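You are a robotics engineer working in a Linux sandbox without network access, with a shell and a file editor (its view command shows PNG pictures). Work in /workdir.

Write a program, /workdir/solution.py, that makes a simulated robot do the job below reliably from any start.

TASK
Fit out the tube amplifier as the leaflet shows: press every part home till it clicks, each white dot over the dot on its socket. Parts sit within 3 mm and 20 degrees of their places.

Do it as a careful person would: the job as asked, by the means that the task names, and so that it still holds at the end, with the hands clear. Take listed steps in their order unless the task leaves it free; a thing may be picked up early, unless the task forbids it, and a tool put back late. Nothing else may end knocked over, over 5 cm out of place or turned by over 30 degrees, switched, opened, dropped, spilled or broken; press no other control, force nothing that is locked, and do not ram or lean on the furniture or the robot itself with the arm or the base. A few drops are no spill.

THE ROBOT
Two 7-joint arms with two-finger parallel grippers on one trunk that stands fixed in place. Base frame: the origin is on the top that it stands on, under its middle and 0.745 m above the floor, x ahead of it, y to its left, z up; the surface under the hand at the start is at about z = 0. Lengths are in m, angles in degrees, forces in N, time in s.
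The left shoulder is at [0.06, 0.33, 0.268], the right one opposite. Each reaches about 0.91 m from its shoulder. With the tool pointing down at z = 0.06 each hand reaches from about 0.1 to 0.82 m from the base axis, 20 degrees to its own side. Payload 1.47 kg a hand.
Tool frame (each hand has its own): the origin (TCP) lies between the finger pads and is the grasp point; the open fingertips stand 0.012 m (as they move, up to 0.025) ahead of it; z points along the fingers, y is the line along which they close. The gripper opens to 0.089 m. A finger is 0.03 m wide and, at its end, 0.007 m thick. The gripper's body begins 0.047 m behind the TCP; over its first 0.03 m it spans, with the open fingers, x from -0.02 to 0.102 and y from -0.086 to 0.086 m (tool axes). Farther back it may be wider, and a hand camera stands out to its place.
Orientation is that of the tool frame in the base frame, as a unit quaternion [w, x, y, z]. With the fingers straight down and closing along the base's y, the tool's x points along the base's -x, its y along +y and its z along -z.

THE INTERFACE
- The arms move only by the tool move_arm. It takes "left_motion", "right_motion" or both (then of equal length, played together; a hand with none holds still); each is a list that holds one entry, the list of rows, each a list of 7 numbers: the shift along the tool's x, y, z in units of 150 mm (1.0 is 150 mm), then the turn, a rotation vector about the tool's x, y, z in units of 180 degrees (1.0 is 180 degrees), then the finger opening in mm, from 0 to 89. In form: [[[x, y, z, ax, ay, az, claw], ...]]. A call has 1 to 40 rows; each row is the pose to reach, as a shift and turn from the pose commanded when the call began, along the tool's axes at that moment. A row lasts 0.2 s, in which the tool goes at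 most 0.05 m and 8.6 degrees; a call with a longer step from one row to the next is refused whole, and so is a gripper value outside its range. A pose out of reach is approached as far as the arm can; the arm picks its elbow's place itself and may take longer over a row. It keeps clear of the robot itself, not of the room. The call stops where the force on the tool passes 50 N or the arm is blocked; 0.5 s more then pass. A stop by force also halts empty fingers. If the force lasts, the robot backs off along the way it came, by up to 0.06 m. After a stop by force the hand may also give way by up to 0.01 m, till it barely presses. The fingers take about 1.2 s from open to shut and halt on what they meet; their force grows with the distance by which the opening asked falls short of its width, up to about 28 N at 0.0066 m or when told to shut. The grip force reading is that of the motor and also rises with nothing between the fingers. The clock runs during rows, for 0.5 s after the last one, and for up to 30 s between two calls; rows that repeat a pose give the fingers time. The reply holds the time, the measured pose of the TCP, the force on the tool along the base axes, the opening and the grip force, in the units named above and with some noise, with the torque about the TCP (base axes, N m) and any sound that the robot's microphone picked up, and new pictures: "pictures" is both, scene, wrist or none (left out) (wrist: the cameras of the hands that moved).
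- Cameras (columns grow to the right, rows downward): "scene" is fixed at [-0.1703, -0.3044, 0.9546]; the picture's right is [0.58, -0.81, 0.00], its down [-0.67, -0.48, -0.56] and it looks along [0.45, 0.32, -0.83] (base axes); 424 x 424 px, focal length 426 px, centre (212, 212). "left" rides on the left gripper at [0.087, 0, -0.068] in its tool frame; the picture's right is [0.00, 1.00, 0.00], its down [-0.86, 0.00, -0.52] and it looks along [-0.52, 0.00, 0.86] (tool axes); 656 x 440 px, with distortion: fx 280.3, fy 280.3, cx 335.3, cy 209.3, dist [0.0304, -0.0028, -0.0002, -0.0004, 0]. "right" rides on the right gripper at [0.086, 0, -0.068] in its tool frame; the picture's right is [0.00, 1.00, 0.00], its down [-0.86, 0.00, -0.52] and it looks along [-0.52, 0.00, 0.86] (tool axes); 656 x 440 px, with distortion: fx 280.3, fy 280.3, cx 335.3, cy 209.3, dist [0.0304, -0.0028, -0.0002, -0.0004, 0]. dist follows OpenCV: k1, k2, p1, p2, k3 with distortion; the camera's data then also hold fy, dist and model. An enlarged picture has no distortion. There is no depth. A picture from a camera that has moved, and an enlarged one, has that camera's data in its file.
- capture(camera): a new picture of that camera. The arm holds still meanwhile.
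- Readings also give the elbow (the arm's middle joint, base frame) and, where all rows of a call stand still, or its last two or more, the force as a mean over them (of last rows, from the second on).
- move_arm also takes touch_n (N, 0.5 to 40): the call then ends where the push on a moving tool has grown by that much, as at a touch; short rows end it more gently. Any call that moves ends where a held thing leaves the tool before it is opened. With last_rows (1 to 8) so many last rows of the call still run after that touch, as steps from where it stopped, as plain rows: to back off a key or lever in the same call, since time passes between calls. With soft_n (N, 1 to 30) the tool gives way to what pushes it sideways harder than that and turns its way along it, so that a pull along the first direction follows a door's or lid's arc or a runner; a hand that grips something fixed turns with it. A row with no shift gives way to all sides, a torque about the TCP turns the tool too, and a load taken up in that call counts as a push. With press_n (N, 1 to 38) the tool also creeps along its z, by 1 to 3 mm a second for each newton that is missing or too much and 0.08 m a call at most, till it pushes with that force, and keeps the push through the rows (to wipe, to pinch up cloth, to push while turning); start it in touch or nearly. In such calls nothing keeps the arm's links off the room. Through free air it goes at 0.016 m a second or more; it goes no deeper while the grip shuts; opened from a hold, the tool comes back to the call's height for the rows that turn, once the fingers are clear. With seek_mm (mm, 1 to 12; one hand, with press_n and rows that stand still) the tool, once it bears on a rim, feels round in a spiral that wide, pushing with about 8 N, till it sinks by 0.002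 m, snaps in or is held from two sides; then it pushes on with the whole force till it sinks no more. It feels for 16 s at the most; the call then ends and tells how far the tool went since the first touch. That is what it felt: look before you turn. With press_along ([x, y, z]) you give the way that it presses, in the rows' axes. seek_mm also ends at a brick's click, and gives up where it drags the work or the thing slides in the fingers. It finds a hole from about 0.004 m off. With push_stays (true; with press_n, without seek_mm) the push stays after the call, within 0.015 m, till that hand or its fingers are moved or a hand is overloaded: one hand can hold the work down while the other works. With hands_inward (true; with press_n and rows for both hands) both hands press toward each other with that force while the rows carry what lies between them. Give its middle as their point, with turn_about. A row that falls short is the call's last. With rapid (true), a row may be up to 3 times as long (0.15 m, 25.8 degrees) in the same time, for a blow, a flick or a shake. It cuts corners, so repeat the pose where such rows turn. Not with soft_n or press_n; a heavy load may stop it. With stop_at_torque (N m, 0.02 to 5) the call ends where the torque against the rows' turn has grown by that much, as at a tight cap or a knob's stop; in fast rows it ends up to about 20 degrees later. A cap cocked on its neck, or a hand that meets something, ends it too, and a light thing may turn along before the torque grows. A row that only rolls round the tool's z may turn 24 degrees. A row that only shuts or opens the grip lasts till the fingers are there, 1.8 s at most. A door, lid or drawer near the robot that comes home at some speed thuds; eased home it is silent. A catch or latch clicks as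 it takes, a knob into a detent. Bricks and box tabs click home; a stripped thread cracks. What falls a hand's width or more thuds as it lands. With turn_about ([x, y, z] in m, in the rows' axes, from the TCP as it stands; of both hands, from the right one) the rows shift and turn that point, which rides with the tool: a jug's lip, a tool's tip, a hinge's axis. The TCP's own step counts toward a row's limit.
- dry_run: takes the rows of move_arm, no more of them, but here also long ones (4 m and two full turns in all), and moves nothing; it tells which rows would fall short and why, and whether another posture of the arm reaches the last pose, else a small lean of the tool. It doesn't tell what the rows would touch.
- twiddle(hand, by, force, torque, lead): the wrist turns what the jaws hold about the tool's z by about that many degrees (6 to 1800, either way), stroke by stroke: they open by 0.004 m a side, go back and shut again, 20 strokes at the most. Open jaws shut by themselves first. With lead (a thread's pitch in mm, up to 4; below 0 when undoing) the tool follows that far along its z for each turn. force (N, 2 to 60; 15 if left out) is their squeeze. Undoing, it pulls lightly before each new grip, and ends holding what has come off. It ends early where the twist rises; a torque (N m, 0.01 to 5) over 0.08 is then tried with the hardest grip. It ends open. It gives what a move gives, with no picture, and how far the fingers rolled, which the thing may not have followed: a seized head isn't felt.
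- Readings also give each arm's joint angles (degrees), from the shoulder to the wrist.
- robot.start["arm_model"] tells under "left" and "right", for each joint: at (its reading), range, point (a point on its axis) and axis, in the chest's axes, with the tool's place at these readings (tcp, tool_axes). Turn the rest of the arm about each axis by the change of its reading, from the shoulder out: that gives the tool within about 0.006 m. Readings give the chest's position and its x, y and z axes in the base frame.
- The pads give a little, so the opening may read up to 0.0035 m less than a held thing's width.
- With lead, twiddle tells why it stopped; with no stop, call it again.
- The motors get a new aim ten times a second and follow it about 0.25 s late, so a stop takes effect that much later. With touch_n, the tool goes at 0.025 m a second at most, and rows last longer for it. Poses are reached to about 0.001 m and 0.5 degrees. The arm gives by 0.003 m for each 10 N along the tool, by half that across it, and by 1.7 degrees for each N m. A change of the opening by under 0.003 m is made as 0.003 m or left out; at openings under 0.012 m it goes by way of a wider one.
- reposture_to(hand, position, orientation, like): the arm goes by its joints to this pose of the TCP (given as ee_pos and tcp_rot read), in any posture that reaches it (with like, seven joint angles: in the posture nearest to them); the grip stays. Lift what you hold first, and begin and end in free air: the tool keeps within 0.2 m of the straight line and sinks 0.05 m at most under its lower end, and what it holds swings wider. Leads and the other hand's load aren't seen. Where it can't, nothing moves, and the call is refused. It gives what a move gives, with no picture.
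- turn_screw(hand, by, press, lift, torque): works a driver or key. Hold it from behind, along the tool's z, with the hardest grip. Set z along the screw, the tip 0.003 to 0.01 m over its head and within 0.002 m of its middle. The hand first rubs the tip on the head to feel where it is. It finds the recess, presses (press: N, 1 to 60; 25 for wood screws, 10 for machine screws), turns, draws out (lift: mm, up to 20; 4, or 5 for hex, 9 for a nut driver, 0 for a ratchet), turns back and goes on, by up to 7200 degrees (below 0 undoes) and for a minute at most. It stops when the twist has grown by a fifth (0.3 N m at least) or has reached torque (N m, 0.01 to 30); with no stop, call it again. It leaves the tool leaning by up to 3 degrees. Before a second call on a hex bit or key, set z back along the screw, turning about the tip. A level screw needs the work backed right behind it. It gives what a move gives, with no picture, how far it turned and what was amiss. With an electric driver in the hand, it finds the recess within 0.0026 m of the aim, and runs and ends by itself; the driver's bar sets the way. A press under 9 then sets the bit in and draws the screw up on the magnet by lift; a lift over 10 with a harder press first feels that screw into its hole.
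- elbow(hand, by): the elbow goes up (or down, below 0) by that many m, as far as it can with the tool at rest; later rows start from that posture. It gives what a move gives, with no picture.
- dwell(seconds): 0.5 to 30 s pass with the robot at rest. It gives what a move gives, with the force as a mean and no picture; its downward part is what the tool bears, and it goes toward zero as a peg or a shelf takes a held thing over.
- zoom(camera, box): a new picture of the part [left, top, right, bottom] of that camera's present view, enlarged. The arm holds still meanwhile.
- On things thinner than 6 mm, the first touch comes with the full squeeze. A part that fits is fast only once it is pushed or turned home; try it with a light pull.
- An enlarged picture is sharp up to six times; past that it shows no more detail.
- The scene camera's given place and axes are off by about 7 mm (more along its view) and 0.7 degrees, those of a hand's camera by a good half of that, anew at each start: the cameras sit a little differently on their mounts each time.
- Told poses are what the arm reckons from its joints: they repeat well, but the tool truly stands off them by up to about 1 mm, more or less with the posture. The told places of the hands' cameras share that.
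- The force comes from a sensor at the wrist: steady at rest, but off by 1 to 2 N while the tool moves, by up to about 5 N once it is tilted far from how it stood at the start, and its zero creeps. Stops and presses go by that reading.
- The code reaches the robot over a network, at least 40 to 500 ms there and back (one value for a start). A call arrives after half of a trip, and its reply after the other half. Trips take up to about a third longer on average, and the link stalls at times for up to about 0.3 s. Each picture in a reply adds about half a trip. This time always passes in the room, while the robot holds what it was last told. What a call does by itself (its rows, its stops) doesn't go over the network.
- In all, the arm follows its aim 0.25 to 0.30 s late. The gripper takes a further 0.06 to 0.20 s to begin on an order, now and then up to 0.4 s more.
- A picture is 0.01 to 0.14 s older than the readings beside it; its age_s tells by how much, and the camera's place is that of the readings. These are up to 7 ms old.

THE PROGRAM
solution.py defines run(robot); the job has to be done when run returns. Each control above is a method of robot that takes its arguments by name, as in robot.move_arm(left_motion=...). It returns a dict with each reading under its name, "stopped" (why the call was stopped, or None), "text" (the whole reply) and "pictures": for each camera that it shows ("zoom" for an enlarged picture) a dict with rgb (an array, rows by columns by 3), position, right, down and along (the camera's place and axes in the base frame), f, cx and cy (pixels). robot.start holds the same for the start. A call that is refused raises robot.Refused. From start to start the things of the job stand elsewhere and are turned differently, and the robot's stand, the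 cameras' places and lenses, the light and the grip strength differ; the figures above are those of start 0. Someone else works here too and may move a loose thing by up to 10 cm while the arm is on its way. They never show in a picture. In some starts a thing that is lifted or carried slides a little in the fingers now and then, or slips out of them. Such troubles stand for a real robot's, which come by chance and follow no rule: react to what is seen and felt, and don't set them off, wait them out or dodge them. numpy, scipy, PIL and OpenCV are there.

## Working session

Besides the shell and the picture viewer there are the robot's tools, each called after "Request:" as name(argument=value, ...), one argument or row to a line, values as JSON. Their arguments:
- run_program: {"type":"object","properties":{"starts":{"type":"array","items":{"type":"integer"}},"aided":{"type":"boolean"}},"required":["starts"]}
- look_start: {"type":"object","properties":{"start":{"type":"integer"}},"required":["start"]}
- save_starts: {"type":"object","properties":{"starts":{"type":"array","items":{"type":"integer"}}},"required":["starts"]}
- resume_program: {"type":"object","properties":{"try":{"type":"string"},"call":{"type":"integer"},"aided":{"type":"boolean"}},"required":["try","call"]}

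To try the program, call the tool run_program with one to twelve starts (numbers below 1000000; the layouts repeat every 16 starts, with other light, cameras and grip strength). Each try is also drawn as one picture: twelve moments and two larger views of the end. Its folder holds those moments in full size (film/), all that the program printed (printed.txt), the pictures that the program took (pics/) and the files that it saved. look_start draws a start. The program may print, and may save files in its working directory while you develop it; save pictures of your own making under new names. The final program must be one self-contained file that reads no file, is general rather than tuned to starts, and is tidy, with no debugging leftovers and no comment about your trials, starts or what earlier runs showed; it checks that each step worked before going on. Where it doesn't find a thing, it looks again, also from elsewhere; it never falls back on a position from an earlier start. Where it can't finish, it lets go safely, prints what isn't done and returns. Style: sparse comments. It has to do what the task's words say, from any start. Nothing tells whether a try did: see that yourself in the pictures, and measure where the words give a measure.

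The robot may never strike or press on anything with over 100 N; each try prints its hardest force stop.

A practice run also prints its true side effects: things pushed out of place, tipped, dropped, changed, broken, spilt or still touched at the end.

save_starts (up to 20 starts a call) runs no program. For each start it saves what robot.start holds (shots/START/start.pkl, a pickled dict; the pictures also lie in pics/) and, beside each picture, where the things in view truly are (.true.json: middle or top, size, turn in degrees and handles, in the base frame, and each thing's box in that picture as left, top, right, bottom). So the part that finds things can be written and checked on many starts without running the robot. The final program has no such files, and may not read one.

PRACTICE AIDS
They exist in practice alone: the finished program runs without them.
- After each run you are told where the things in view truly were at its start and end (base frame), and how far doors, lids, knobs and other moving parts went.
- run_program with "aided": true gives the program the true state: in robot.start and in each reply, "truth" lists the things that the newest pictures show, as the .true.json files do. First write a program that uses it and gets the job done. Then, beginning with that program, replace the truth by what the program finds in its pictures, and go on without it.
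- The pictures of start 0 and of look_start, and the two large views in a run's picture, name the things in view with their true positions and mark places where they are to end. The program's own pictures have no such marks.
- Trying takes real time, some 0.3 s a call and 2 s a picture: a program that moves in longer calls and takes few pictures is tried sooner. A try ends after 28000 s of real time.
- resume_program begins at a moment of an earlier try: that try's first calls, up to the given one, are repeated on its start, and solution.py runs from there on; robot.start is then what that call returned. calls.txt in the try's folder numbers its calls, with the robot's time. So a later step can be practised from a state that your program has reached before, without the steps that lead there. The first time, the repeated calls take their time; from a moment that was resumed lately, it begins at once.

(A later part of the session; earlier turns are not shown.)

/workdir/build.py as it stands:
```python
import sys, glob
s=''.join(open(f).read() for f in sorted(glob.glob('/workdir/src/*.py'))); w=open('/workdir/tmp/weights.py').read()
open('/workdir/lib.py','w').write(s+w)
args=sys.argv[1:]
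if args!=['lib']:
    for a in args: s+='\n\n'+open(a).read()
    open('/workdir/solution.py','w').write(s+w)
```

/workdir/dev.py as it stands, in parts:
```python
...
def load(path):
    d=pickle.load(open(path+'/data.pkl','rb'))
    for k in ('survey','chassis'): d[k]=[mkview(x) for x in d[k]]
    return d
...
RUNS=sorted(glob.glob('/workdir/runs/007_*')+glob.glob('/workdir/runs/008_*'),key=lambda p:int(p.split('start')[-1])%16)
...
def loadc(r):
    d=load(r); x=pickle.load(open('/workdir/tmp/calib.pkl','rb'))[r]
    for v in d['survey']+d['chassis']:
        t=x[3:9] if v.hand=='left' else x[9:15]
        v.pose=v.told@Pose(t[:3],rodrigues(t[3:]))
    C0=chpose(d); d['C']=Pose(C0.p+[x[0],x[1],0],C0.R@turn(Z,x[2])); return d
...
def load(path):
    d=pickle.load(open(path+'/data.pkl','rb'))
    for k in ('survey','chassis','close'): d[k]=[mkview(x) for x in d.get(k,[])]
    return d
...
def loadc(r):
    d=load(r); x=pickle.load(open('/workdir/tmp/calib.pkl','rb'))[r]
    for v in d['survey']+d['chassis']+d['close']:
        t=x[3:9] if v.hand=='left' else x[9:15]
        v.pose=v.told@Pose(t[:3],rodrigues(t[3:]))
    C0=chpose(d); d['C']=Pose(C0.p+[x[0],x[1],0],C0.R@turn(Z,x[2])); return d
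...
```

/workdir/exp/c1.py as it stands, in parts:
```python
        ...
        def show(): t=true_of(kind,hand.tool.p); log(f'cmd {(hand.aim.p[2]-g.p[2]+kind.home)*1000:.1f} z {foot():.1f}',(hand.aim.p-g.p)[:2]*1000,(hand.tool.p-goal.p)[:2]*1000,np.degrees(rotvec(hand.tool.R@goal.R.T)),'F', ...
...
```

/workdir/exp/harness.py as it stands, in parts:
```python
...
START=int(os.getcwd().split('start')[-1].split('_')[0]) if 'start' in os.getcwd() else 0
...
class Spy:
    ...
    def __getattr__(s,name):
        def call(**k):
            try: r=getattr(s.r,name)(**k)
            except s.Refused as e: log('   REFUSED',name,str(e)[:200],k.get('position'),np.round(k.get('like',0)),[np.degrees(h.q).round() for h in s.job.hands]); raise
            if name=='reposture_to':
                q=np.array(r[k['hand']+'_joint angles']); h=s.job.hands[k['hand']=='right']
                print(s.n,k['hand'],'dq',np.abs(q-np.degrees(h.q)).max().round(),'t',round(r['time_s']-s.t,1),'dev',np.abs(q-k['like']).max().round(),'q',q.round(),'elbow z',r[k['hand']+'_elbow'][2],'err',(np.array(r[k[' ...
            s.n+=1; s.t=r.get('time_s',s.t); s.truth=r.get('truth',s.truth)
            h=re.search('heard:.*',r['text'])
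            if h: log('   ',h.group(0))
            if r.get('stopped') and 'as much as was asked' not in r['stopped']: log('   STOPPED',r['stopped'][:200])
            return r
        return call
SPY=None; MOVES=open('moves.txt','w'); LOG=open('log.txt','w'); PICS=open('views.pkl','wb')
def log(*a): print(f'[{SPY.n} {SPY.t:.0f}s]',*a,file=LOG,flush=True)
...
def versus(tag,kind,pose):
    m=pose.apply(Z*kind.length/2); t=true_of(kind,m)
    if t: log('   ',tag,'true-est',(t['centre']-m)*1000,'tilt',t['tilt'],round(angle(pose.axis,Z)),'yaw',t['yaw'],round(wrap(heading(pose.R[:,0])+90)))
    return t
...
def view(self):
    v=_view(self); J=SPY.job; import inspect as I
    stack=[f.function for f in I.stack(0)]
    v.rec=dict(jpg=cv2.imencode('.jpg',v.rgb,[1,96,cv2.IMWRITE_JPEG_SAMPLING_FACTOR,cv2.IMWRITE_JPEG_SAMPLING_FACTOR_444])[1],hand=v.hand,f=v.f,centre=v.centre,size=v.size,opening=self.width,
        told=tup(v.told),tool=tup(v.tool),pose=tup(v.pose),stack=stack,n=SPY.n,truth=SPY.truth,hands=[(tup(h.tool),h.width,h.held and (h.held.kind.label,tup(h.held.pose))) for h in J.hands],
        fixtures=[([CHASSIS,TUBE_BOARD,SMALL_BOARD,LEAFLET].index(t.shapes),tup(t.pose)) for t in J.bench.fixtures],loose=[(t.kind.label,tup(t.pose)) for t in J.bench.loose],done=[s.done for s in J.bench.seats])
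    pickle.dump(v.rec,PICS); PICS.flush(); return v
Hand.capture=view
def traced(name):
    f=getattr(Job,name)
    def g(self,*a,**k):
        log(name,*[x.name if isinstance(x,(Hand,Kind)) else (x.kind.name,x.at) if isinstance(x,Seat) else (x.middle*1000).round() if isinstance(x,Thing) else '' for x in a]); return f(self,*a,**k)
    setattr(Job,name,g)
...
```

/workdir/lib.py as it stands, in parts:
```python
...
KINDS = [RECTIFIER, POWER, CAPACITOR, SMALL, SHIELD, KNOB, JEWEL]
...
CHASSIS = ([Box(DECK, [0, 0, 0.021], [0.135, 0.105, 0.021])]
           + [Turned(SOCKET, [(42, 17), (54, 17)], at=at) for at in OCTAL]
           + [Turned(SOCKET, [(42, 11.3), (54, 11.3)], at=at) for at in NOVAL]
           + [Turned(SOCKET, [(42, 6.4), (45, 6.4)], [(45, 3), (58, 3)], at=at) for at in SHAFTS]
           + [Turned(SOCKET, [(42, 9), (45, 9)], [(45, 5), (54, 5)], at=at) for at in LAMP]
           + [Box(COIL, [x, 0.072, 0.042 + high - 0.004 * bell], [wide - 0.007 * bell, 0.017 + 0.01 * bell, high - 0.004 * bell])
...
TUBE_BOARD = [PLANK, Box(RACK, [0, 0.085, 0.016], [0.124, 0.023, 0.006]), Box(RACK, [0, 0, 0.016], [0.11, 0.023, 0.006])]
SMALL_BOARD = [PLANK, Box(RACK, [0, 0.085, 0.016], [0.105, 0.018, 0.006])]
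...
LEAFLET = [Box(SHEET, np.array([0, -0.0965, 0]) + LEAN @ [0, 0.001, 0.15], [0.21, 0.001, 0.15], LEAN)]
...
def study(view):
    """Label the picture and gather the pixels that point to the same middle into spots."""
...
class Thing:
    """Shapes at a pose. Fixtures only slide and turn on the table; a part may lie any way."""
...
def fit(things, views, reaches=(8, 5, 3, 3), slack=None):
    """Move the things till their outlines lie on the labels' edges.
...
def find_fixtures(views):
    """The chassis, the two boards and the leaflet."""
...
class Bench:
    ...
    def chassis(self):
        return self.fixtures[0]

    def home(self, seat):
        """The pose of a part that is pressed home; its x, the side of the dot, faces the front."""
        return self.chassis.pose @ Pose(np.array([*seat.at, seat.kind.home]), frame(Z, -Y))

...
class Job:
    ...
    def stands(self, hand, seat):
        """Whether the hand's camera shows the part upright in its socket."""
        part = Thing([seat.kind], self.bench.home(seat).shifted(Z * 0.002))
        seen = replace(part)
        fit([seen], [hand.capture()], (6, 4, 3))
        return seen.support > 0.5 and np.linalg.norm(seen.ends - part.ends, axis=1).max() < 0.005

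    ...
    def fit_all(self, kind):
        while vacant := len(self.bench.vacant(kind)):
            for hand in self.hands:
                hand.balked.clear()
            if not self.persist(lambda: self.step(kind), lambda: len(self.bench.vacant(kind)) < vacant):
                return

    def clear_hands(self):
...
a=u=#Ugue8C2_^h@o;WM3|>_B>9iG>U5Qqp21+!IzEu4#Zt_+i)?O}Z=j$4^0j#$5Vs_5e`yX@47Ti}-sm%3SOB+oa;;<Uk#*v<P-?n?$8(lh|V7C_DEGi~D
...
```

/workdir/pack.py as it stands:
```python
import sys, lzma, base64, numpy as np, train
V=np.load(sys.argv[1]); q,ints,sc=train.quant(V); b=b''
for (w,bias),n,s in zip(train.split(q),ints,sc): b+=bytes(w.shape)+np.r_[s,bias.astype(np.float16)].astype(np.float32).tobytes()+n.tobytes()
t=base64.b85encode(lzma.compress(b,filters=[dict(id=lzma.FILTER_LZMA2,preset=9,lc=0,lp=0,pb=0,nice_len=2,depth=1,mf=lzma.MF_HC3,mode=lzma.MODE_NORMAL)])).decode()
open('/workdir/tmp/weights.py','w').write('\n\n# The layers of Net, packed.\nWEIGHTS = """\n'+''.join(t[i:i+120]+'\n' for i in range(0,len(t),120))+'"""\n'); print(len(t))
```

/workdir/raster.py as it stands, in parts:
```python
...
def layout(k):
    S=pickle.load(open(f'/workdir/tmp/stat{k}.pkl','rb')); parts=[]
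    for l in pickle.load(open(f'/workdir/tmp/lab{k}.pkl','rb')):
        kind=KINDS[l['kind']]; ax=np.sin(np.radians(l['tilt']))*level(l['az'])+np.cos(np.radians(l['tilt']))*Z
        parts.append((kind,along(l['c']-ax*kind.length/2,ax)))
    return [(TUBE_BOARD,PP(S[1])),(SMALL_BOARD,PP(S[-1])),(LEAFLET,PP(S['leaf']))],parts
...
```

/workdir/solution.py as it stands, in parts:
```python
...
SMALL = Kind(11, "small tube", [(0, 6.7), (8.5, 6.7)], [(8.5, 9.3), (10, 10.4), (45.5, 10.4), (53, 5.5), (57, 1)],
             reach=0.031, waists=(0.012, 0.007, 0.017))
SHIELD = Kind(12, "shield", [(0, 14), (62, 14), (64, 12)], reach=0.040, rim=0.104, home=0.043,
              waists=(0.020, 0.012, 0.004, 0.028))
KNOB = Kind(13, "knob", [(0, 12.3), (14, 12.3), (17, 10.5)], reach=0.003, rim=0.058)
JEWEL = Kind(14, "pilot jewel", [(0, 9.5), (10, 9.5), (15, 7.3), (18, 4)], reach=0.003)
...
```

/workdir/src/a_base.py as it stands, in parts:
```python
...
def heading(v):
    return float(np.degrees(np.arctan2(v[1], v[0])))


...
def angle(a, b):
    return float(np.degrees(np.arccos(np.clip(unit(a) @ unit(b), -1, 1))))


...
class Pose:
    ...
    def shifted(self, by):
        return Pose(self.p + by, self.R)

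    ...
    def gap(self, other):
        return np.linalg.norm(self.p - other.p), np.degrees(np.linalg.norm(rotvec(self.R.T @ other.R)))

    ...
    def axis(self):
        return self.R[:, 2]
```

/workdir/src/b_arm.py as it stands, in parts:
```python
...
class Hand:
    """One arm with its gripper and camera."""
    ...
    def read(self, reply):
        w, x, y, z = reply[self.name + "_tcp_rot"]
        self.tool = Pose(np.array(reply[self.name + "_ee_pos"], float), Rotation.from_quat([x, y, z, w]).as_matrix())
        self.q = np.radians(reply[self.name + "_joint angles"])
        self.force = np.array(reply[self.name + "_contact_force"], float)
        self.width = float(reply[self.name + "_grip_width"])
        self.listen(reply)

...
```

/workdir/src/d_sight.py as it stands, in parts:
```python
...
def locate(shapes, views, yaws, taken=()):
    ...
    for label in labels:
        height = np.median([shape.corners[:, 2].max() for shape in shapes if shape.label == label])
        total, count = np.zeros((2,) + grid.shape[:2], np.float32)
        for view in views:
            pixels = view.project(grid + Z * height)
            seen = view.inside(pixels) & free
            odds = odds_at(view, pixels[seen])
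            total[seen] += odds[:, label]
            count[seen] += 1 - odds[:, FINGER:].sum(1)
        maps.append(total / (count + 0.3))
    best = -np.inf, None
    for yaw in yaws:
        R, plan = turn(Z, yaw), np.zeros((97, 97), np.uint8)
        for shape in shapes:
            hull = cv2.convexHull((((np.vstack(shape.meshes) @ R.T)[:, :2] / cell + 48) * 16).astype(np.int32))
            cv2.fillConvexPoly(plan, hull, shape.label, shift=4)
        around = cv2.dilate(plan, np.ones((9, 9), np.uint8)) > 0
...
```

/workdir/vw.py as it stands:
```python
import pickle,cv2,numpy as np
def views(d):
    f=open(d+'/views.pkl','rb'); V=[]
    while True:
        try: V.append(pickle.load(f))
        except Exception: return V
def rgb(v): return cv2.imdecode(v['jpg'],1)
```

```bash
cd /workdir && cp exp/harness.py tmp/harness_old.py && python3 - <<'E'
s=open('exp/harness.py').read()
s=s[:s.index('def traced(name):')].replace('s.done for s in','s.filled for s in')
s=s.replace("            s.n+=1; s.t=r.get","            if s.t>CAP: raise TimeUp()\n            s.n+=1; s.t=r.get").replace("SPY=None;","class TimeUp(Exception): pass\nCAP=2600; ONLY=None; SPY=None;")
s+='''def show(x): return x.name if isinstance(x,(Hand,Kind)) else (x.kind.name,x.at) if isinstance(x,Seat) else (x.middle*1000).round() if isinstance(x,Thing) and x.kind else ''
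def around(name,before=None,after=None,cls=Job):
    f=getattr(cls,name)
    def g(self,*a,**k):
        if before: before(self,*a)
        try: r=f(self,*a,**k)
        except Setback:
            if after: after(self,'FAIL',*a)
            raise
        if after: after(self,r,*a)
        return r
    setattr(cls,name,g)
for n in ('survey','fetch','take','set_down','pass_over','press_home','thumb','draw_out'): around(n,lambda J,*a,n=n:log(n,*map(show,a)))
def _surveyed(J,r):
    B=J.bench; log('    found',[sum(p.kind is k for p in B.loose) for k in KINDS],'fix',[([CHASSIS,TUBE_BOARD,SMALL_BOARD,LEAFLET].index(t.shapes),round(t.support,2)) for t in B.fixtures],'trim',[(h.trim.p*1000).round(1).tolist() for h in J.hands])
around('survey',None,_surveyed)
def _shut0(J,hand,grip,part): log('    grip',hand.name,grip.use,f'cost {grip.cost:.1f} lean {angle(hand.tool.axis,-Z):.0f} w {grip.width*1000:.1f} open {grip.opening*1000:.0f} F',hand.force); versus('before',part.kind,part.pose)
around('shut',_shut0,lambda J,r,hand,*a:log(f'    width {hand.width*1000:.1f} force',hand.force))
_refind=refind
def refind(held,views):
    r=_refind(held,views); log('    refind',(r.ends-held.ends).ravel()*1000,round(r.support,2),r.matched); return r
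_dot=find_dot
def find_dot(part,views):
    r=_dot(part,views); log('    dot',round(r[0]),round(r[1])); return r
def _measured(J,r,hand,views):
    if hand.held: log('    held foot',hand.held.pose.p*1000,'tilt',np.degrees(hand.held.pose.axis[:2]),round(hand.held.support,2)); versus('held',hand.held.kind,hand.tool@hand.held.pose)
around('measure',None,_measured)
around('foot_in',None,lambda J,r,*a:log('    foot px',r))
def _re0(J,fx,views): J._was=[t.pose for t in fx]
around('recheck',_re0,lambda J,r,fx,views:log('    recheck',[(round(a.support,2),int(a.seen),round(1000*a.pose.gap(b)[0],1)) for a,b in zip(fx,J._was)]))
def _push0(J,hand,seat,goal):
    log('    seat',hand.name,seat.at,'try',seat.tries,'tool x',round(heading(goal.R[:,0])),'chassis',round(heading(J.bench.chassis.pose.R[:,0])),'lean',round(angle(goal.axis,-Z),1)); versus('hover',seat.kind,hand.tool@hand.held.pose); J._home=seat.kind.home
def _push1(J,r,hand,seat,goal):
    log('    pushed',r,hand.snapped,hand.force); versus('home',seat.kind,J.bench.home(seat))
    if hand.snapped and hand.held: J.stands(hand,seat)
around('push',_push0,_push1)
def _stands(J,hand,seat):
    part=Thing([seat.kind],J.bench.home(seat).shifted(Z*.002)); seen=replace(part); n=SPY.n; r=_st(J,hand,seat); fit([seen],[LAST[0]],(6,4,3)); log('    stands',r,round(seen.support,2),(seen.ends-part.ends).ravel()*1000); return r
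_st=Job.stands; Job.stands=_stands; LAST=[None]
around('capture',None,lambda h,r:LAST.__setitem__(0,r),Hand)
around('thumb',None,lambda J,r,hand,seat:(log('    thumbed',r,hand.snapped),versus('home',seat.kind,J.bench.home(seat))))
_bear=Hand.bear
def bear(self,goal):
    out=[]; F0=self.force; low=.004 if self.held else .005
    try:
        for p in _bear(self,goal):
            e=(self.tool.p-goal.p)*1000; f=self.force-F0
            out.append(f'{e[2]+1000*(SPY.job._home-low):.1f}:{p:.0f}'+(f'/{np.hypot(*f[:2]):.0f}' if np.hypot(*f[:2])>3 else '')+(f'~{np.hypot(*e[:2]):.1f}' if np.hypot(*e[:2])>1 else '')); yield p
    finally: log('    bear',' '.join(out))
Hand.bear=bear
import builtins
def print(*a,**k):
    if 'file' in k: return builtins.print(*a,**k)
    log('**',*a)
_run=run
def run(robot):
    global SPY
    SPY=Spy(robot); J=SPY.job=Job(SPY)
    try:
        for kind in (ONLY or KINDS): J.fit_all(kind)
        J.clear_hands()
    except Exception: log(traceback.format_exc()[-1500:])
    import resource
    builtins.print('cpu',round(time.process_time()),'t',round(SPY.t),'MB',resource.getrusage(0).ru_maxrss//1000,'clicked',''.join('x' if s.clicked else 'o' if s.filled else '.' for s in J.bench.seats))
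'''
open('exp/harness.py','w').write(s)
E
sleep 560; tail -1 tmp/net5.log
```

```text
48000 [0.4116 0.1016 0.0586 0.0625] 4157
```

```bash
cd /workdir && cat mkds.py | head -70; sleep 560; tail -1 tmp/net5.log
```

```text
"""python3 mkds.py runs/020_start48 ... : label the views of aided runs -> ds/bNAME.pkl (jpg + png)"""
from raster import *
import vw, sys, collections
NAMES=['rectifier','power','capacitor','radio','shield','knob','jewel']
class Fixed(Thing):
    def freedom(self): return Thing.freedom(self)*.02
def kind_of(t): return next((KINDS[i] for i,n in enumerate(NAMES) if n in t['name']),None)
def mid(k,P): return P.apply(Z*k.length/2)
def why(r): return next(f for f in r['stack'] if f not in('view','travel','g','follow','capture'))
def mk(r):
    v=View.__new__(View); v.rgb=vw.rgb(r); v.f,v.centre,v.size,v.hand=r['f'],r['centre'],r['size'],r['hand']; v.told=Pose(*r['told']); v.pose=Pose(*r['pose']); v.tool=Pose(*r['tool']); v.r=r
    return study(v)
BALL=np.array([np.sqrt(1-z*z)*level(137.5*i)+z*Z for i,z in enumerate(np.linspace(-1,1,30))])
def scene(r,labs,C,present):
    T=[(kind_of(t),np.array(t['centre']),t['tilt']) for t in r['truth'] if kind_of(t)]; used=set(); parts=[]; balls=[]; held=[]
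    def match(k,P,d,dt):
        c=[(np.linalg.norm(c-mid(k,P)),i) for i,(kk,c,t) in enumerate(T) if kk is k and i not in used and abs(t-angle(P.axis,Z))<dt]
        if c and min(c)[0]<d: used.add(min(c)[1]); return T[min(c)[1]]
    for tool,w,h in r['hands']:
        if h:
            k=KINDS[h[0]-8]; P=Pose(*tool)@Pose(*h[1]); t=match(k,P,.012,3.5)
            if t: P=P.shifted(.8*(t[1]-mid(k,P)))
            if t or (len(r['truth'])>=16 and not any(kk is k and np.linalg.norm(c-mid(k,P))<.03 for kk,c,_ in T)): held.append(len(parts)); parts.append((k,P))
            else: balls.append((mid(k,P),k.length*.65))
    loose=[(KINDS[l-8],Pose(*P)) for l,P in r['loose']]
    for i,(k,P) in enumerate(labs):
        near=[j for j,(kk,Q) in enumerate(loose) if kk is k and np.linalg.norm(mid(k,Q)-mid(k,P))<.012]
        if match(k,P,.0025,7): present[i]=True
        elif r['fixtures'] and not near: present[i]=False
        elif any(kk is k and np.linalg.norm(c-mid(k,P))<.02 for kk,c,_ in T): present[i]=False
        if present[i]: parts.append((k,P))
        if near: loose.pop(near[0])
    B=Bench([]); B.fixtures=[Thing(CHASSIS,C)]
    for s,done in zip(B.seats,r['done']):
        P=B.home(s); P.p[2]={SMALL:.0485,SHIELD:.0455,KNOB:.0485,JEWEL:.049}.get(s.kind,.046)
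        if match(s.kind,P,.002,2.5): parts.append((s.kind,P))
        elif done and not(s.kind is SMALL and r['done'][B.seats.index(s)+3]): balls.append((mid(s.kind,P),s.kind.length*.6+.006))
    for i,(k,c,t) in enumerate(T):
        if i in used: continue
        q=[Q for kk,Q in loose if kk is k and np.linalg.norm(mid(k,Q)-c)<.003 and abs(angle(Q.axis,Z)-t)<5]
        if t<=2: parts.append((k,Pose(c-Z*k.length/2)))
        elif q and k.waists: parts.append((k,q[0]))
        else: balls.append((c,np.hypot(k.length/2,k.radius)+.004))
    return parts,balls,held
def build(d,show):
    n=int(d.split('start')[-1]); fx,labs=layout(n%16); C=loadc(RUNS[n%16])['C']; R=vw.views(d); seen=collections.Counter(); V=[]
    for r in R:
        key=(why(r),r['hand'],sum(r['done']),*np.round(r['tool'][0]/.08).astype(int),bool(r['hands'][0][2] or r['hands'][1][2])); seen[key]+=1
        if seen[key]<=(12 if key[0]=='inspect' else 3): V.append(mk(r))
    S=[v for v in V if why(v.r)=='survey'][:18]
    trim={v.hand:v.told.inverse()@v.pose for v in V[::-1] if why(v.r)!='survey' and v.r['fixtures']}
    trim={h:Pose() for h in trim}
    for v in S: v.pose=v.told
    ch=Thing(CHASSIS,C); things=[ch]+[Fixed(s,P) for s,P in fx]+[Fixed([k],P) for k,P in labs]
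    trim=fit(things,S,(16,10,6,4,3),slack=(.006,.012)); print(d,len(R),len(V),'chassis moved',ch.pose.gap(C),{h:(t.p*1000).round(1) for h,t in trim.items()},[round(t.support,2) for t in things[:4]],flush=True)
    C=ch.pose; fx=fx+[(CHASSIS,C)]; present=[True]*len(labs); meta=[]; ims=[]
    for v in V:
        r=v.r; v.pose=v.told@trim[v.hand]; mount=v.pose.inverse()@v.tool; parts,balls,held=scene(r,labs,C,present)
        t=[t for t in r['truth'] if t['name'].endswith('chassis')]
        if t and np.linalg.norm(t[0]['centre'][:2]-C.p[:2])>.003: print('chassis moved'); break
        if not held or why(r) not in('inspect','pass_over'):
            before=v.pose; fit([Fixed(s,P) for s,P in fx]+[Fixed([k],P) for i,(k,P) in enumerate(parts) if i not in held],[v],(4,3),slack=(.0005,.001))
            for i in held: parts[i]=(parts[i][0],v.pose@before.inverse()@parts[i][1])
        hands=[(v.pose@mount,w,True) if h==v.hand else (Pose(*tool),w,False) for h,(tool,w,_) in zip(('left','right'),r['hands'])]
        ids,ends=raster(v,fx,parts,hands); lab=ids[...,0].copy()
        for c,rad in balls:
            pts=c+BALL*rad*1.1
            if v.pose.local(pts)[:,2].min()>.005: cv2.fillConvexPoly(lab,cv2.convexHull(np.clip(v.project(pts),-3000,3000).astype(np.int32)),255)
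        p=cv2.resize(v.odds[...,8:15].sum(-1).astype(np.float32)/255,tuple(v.size.tolist()))
        extra=cv2.morphologyEx(np.uint8((p>.8)&(lab<16)&(lab!=FINGER)&(lab!=SHEET)),cv2.MORPH_OPEN,np.ones((9,9),np.uint8))
51000 [0.3901 0.0985 0.0589 0.0569] 4703
```

```bash
cd /workdir && export OMP_NUM_THREADS=1 && ls -la tmp/net5.npy && python3 pack.py tmp/net5.npy && python3 build.py lib && cat > tmp/evf.py <<'E'
import sys; sys.path.insert(0,'/workdir')
from raster import *; import time, lib
for n in map(int,sys.argv[1:]):
    d=load(RUNS[n]); C=loadc(RUNS[n])['C']; fx,parts=layout(n%16); V=d['survey']
    for v in V: study(v)
    pickle.dump([(v.odds,v.spots and [(s.odds,s.middle,s.worth) for s in v.spots]) for v in V],open(f'/workdir/tmp/st{n}.pkl','wb'))
    t0=time.process_time(); F=find_fixtures(V); t1=time.process_time(); fit(F,V,(16,10,6,4),(.006,.012))
    true=[(CHASSIS,C)]+fx
    out=[]
    for t in F:
        P=[P for s,P in true if s is t.shapes][0]; out.append('%d:%.0f/%.0f/%.2f'%([CHASSIS,TUBE_BOARD,SMALL_BOARD,LEAFLET].index(t.shapes),1000*t.pose.gap(P)[0],t.pose.gap(P)[1],t.support))
    print(n,*out,round(t1-t0,1),flush=True)
E
python3 tmp/evf.py $(seq 16 31)
```

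```text
-rw-r--r-- 1 agent agent 427784 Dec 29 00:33 tmp/net5.npy
84505
16 0:3/0/0.86 1:60/0/0.66 2:3/0/0.96 3:4/1/0.63 1.8
17 0:108/1/0.40 2:575/30/0.05 1:213/156/0.04 3:3/0/0.82 1.8
18 0:1/0/0.90 2:1/0/0.96 1:86/180/0.72 3:10/0/0.57 1.8
19 0:1/0/0.87 2:0/0/0.97 1:1/0/0.94 3:2/0/0.75 1.8
20 0:40/6/0.18 2:1/0/0.97 1:1/0/0.97 3:1/0/0.79 1.8
21 0:88/180/0.29 1:1/0/0.97 2:3/0/0.98 3:45/0/0.75 1.8
22 0:1/0/0.88 1:1/0/0.95 2:88/50/0.06 3:5/0/0.55 1.8
23 0:2/0/0.90 1:1/0/0.94 2:2/0/0.96 3:3/1/0.76 1.8
24 0:1/0/0.83 1:1/0/0.96 2:2/0/0.96 3:2/0/0.64 1.8
25 0:54/0/0.57 1:1/0/0.94 2:0/0/0.97 3:2/0/0.80 1.8
26 0:1/0/0.90 2:611/180/0.25 2:1/0/0.96 3:1/0/0.83 1.8
27 0:35/16/0.12 2:2/0/0.97 1:83/179/0.45 3:4/0/0.87 1.8
28 0:3/0/0.89 1:63/0/0.72 1:605/32/0.05 3:4/0/0.81 1.8
29 0:1/0/0.91 2:1/0/0.95 1:17/0/0.76 3:2/0/0.82 1.8
30 0:1/0/0.97 1:133/29/0.03 2:66/0/0.45 3:3/0/0.86 1.7
31 0:2/0/0.87 1:2/0/0.97 2:2/0/0.96 3:3/1/0.79 1.7
```

```bash
cd /workdir && export OMP_NUM_THREADS=1 && sed -i 's/count\[seen\] += 1 - odds\[:, FINGER:\].sum(1)/count[seen] += odds[:, :FINGER].sum(1)/' src/d_sight.py && python3 build.py lib && python3 tmp/evf.py $(seq 16 31)
```

```text
16 0:2/0/0.86 2:3/0/0.97 1:2/0/0.93 3:4/1/0.66 1.4
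17 0:2/0/0.87 2:3/0/0.96 1:2/0/0.96 3:2/0/0.84 1.6
18 0:1/0/0.90 2:1/0/0.96 1:1/0/0.96 3:7/1/0.50 1.8
19 0:0/0/0.87 2:0/0/0.97 1:1/0/0.94 3:2/0/0.75 1.7
20 0:0/0/0.85 2:1/0/0.98 1:0/0/0.97 3:0/1/0.78 1.8
21 0:3/0/0.91 2:3/0/0.98 1:2/0/0.97 3:9/0/0.64 1.8
22 0:1/0/0.88 2:2/0/0.95 1:0/0/0.95 3:5/0/0.50 1.8
23 0:2/0/0.90 2:2/0/0.96 1:1/0/0.94 3:3/1/0.75 1.8
24 0:1/0/0.83 2:2/0/0.96 1:1/0/0.96 3:1/0/0.69 1.8
25 0:1/0/0.91 2:0/0/0.96 1:1/0/0.94 3:3/0/0.80 1.8
26 0:1/0/0.90 2:1/0/0.96 1:2/0/0.96 3:1/0/0.82 1.6
27 0:1/0/0.87 2:1/0/0.97 1:1/0/0.96 3:1/0/0.86 1.9
28 0:3/0/0.88 2:5/0/0.97 1:3/0/0.97 3:3/0/0.81 1.8
29 0:1/0/0.91 2:1/0/0.95 1:1/0/0.97 3:1/0/0.82 1.9
30 0:1/0/0.97 2:1/0/0.98 1:1/0/0.96 3:2/0/0.82 1.9
31 0:2/0/0.87 2:2/0/0.96 1:2/0/0.97 3:2/1/0.79 1.7
```

```bash
cd /workdir && cat > exp/x.py <<'E'
CAP=800
if START in (52,67): ONLY=[JEWEL,KNOB,SMALL,SHIELD]
E
python3 build.py exp/harness.py exp/x.py && python3 -c "import ast;ast.parse(open('solution.py').read())"
```

```text
(no output)
```

Request:
run_program(
  starts=[52,67,55,56],
  aided=true,
)

```text
start 52: the program ran to its end; ended at 802 s after 574 calls; force stops 0; side effects: none; picture: runs/027_start52/film.png
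truly, at the start (base frame, m): tube amplifier chassis middle [0.21, 0.125, 0.059], turned -174.0 degrees; black power tube middle [0.411, 0.505, 0.026], turned -177.0 degrees; black power tube middle [0.365, 0.433, 0.06], turned -117.0 degrees; black power tube middle [0.502, 0.42, 0.016], turned -168.0 degrees; black power tube middle [0.36, 0.301, 0.06], turned -98.0 degrees; brown rectifier tube middle [0.231, 0.431, 0.029], turned -159.0 degrees; blue capacitor middle [0.306, 0.632, 0.017], turned -101.0 degrees; blue capacitor middle [0.224, 0.332, 0.027], turned 164.0 degrees; small radio tube middle [0.419, -0.138, 0.02], turned -180.0 degrees; tube shield middle [0.244, -0.179, 0.024], turned -162.0 degrees; small radio tube middle [0.292, 0.01, 0.01], turned 95.0 degrees; tube shield middle [0.321, -0.302, 0.024], turned -38.0 degrees; small radio tube middle [0.31, -0.204, 0.02], turned 167.0 degrees; tube shield middle [0.249, -0.333, 0.024], turned 22.0 degrees; amplifier knob middle [0.128, -0.11, 0.012], turned 109.0 degrees; amplifier knob middle [0.175, -0.205, 0.019], turned 177.0 degrees
truly, at the end (base frame, m): tube amplifier chassis middle [0.21, 0.125, 0.059], turned -174.0 degrees; black power tube middle [0.411, 0.505, 0.026], turned -177.0 degrees; black power tube middle [0.365, 0.433, 0.06], turned -117.0 degrees; black power tube middle [0.502, 0.42, 0.016], turned -168.0 degrees; black power tube middle [0.36, 0.301, 0.06], turned -98.0 degrees; brown rectifier tube middle [0.231, 0.431, 0.029], turned -159.0 degrees; blue capacitor middle [0.306, 0.632, 0.017], turned -101.0 degrees; blue capacitor middle [0.224, 0.332, 0.027], turned 164.0 degrees; small radio tube middle [0.419, -0.138, 0.02], turned -180.0 degrees; tube shield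 middle [0.244, -0.179, 0.024], turned -162.0 degrees; small radio tube middle [0.292, 0.01, 0.01], turned 95.0 degrees; tube shield middle [0.321, -0.302, 0.024], turned -38.0 degrees; small radio tube middle [0.31, -0.204, 0.02], turned 167.0 degrees; tube shield middle [0.249, -0.333, 0.024], turned 22.0 degrees; amplifier knob middle [0.304, -0.095, 0.019], turned -161.0 degrees; amplifier knob middle [0.175, -0.205, 0.019], turned 177.0 degrees
cpu 95 t 800 MB 304 clicked .................

start 67: the program ran to its end; ended at 801 s after 533 calls; force stops 0; side effects: none; picture: runs/027_start67/film.png
truly, at the start (base frame, m): tube amplifier chassis middle [0.309, 0.107, 0.059], turned 8.0 degrees; black power tube middle [0.457, 0.534, 0.025], turned 142.0 degrees; black power tube middle [0.469, 0.44, 0.025], turned 144.0 degrees; black power tube middle [0.42, 0.372, 0.06], turned -60.0 degrees; black power tube middle [0.416, 0.304, 0.037], turned -86.0 degrees; brown rectifier tube middle [0.287, 0.419, 0.029], turned -29.0 degrees; blue capacitor middle [0.377, 0.433, 0.027], turned 174.0 degrees; blue capacitor middle [0.293, 0.289, 0.027], turned 56.0 degrees; small radio tube middle [0.319, -0.316, 0.021], turned 69.0 degrees; tube shield middle [0.396, -0.062, 0.019], turned -149.0 degrees; small radio tube middle [0.484, -0.145, 0.017], turned 39.0 degrees; tube shield middle [0.299, -0.213, 0.024], turned -67.0 degrees; small radio tube middle [0.317, -0.272, 0.021], turned 128.0 degrees; tube shield middle [0.364, -0.25, 0.024], turned 172.0 degrees; amplifier knob middle [0.176, -0.189, 0.009], turned -145.0 degrees; amplifier knob middle [0.216, -0.072, 0.012], turned 0.0 degrees
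truly, at the end (base frame, m): tube amplifier chassis middle [0.309, 0.107, 0.059], turned 8.0 degrees; black power tube middle [0.457, 0.534, 0.025], turned 143.0 degrees; black power tube middle [0.469, 0.44, 0.025], turned 144.0 degrees; black power tube middle [0.42, 0.372, 0.06], turned -60.0 degrees; black power tube middle [0.416, 0.304, 0.037], turned -86.0 degrees; brown rectifier tube middle [0.287, 0.419, 0.029], turned -28.0 degrees; blue capacitor middle [0.377, 0.433, 0.027], turned 174.0 degrees; blue capacitor middle [0.293, 0.289, 0.027], turned 56.0 degrees; small radio tube middle [0.484, -0.145, 0.016], turned 39.0 degrees; tube shield middle [0.364, -0.25, 0.024], turned 172.0 degrees; amplifier knob middle [0.188, -0.266, 0.014], turned -80.0 degrees; first tube amplifier parts board middle [0.335, 0.405, 0.011], turned -90.0 degrees
cpu 67 t 801 MB 288 clicked .................

start 55: the program ran to its end; ended at 800 s after 539 calls; force stops 0; side effects: ta power1 is still touched; picture: runs/027_start55/film.png
truly, at the start (base frame, m): tube amplifier chassis middle [0.238, 0.006, 0.059], turned -90.0 degrees; black power tube middle [0.528, 0.298, 0.016], turned -1.0 degrees; black power tube middle [0.245, 0.348, 0.026], turned -5.0 degrees; black power tube middle [0.33, 0.238, 0.026], turned -6.0 degrees; black power tube middle [0.222, 0.42, 0.026], turned 111.0 degrees; brown rectifier tube middle [0.362, 0.519, 0.019], turned -124.0 degrees; blue capacitor middle [0.439, 0.393, 0.024], turned 1.0 degrees; blue capacitor middle [0.269, 0.178, 0.027], turned 92.0 degrees; small radio tube middle [0.294, -0.162, 0.017], turned 122.0 degrees; tube shield middle [0.474, -0.306, 0.014], turned -11.0 degrees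; small radio tube middle [0.349, -0.158, 0.016], turned 49.0 degrees; tube shield middle [0.439, -0.414, 0.021], turned -1.0 degrees; small radio tube middle [0.251, -0.282, 0.02], turned -169.0 degrees; tube shield middle [0.281, -0.341, 0.024], turned -177.0 degrees; amplifier knob middle [0.22, -0.226, 0.019], turned 139.0 degrees; amplifier knob middle [0.174, -0.233, 0.019], turned -72.0 degrees
truly, at the end (base frame, m): tube amplifier chassis middle [0.238, 0.006, 0.059], turned -90.0 degrees; black power tube middle [0.32, 0.026, 0.267], turned -86.0 degrees; black power tube middle [0.245, 0.348, 0.026], turned -5.0 degrees; black power tube middle [0.33, 0.238, 0.026], turned -6.0 degrees; black power tube middle [0.222, 0.42, 0.026], turned 111.0 degrees; brown rectifier tube middle [0.246, 0.006, 0.099], turned -88.0 degrees; blue capacitor middle [0.439, 0.393, 0.024], turned 1.0 degrees; blue capacitor middle [0.269, 0.178, 0.027], turned 92.0 degrees; small radio tube middle [0.294, -0.162, 0.017], turned 122.0 degrees; tube shield middle [0.474, -0.306, 0.014], turned -11.0 degrees; small radio tube middle [0.349, -0.158, 0.016], turned 49.0 degrees; tube shield middle [0.439, -0.414, 0.021], turned -1.0 degrees; small radio tube middle [0.251, -0.282, 0.02], turned -169.0 degrees; tube shield middle [0.281, -0.341, 0.024], turned -177.0 degrees; amplifier knob middle [0.22, -0.226, 0.019], turned 139.0 degrees; amplifier knob middle [0.174, -0.233, 0.019], turned -72.0 degrees
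cpu 56 t 800 MB 260 clicked x................

start 56: the program ran to its end; ended at 802 s after 553 calls; force stops 0; side effects: ta rectifier is still touched; picture: runs/027_start56/film.png
truly, at the start (base frame, m): tube amplifier chassis middle [0.206, -0.033, 0.059], turned 180.0 degrees; black power tube middle [0.224, 0.184, 0.026], turned 52.0 degrees; black power tube middle [0.369, 0.317, 0.037], turned -96.0 degrees; black power tube middle [0.224, 0.09, 0.016], turned -92.0 degrees; black power tube middle [0.366, 0.157, 0.06], turned -98.0 degrees; brown rectifier tube middle [0.18, 0.268, 0.029], turned -89.0 degrees; blue capacitor middle [0.228, 0.375, 0.027], turned -109.0 degrees; blue capacitor middle [0.387, 0.065, 0.017], turned -99.0 degrees; small radio tube middle [0.34, -0.351, 0.021], turned -1.0 degrees; tube shield middle [0.416, -0.465, 0.024], turned 108.0 degrees; small radio tube middle [0.273, -0.159, 0.011], turned -56.0 degrees; tube shield middle [0.185, -0.173, 0.014], turned -32.0 degrees; small radio tube middle [0.253, -0.341, 0.02], turned -23.0 degrees; tube shield middle [0.249, -0.455, 0.024], turned -114.0 degrees; amplifier knob middle [0.178, -0.291, 0.019], turned -113.0 degrees; amplifier knob middle [0.18, -0.345, 0.019], turned -177.0 degrees
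truly, at the end (base frame, m): tube amplifier chassis middle [0.206, -0.033, 0.059], turned 180.0 degrees; black power tube middle [0.224, 0.184, 0.026], turned 52.0 degrees; black power tube middle [0.369, 0.317, 0.037], turned -96.0 degrees; black power tube middle [0.224, 0.09, 0.016], turned -92.0 degrees; black power tube middle [0.366, 0.157, 0.06], turned -98.0 degrees; brown rectifier tube middle [0.18, 0.269, 0.101], turned -91.0 degrees; blue capacitor middle [0.228, 0.375, 0.027], turned -109.0 degrees; small radio tube middle [0.34, -0.351, 0.021], turned -1.0 degrees; tube shield middle [0.416, -0.465, 0.024], turned 108.0 degrees; small radio tube middle [0.273, -0.159, 0.011], turned -56.0 degrees; small radio tube middle [0.253, -0.341, 0.02], turned -23.0 degrees; tube shield middle [0.249, -0.455, 0.024], turned -114.0 degrees; amplifier knob middle [0.18, -0.345, 0.019], turned -177.0 degrees; amplifier knob middle [0.171, -0.469, 0.019], turned 34.0 degrees; pilot lamp jewel middle [0.213, 0.328, 0.019], turned 79.0 degrees; first tube amplifier parts board middle [0.285, 0.259, 0.011], turned -92.0 degrees
cpu 257 t 801 MB 175 clicked .................
```

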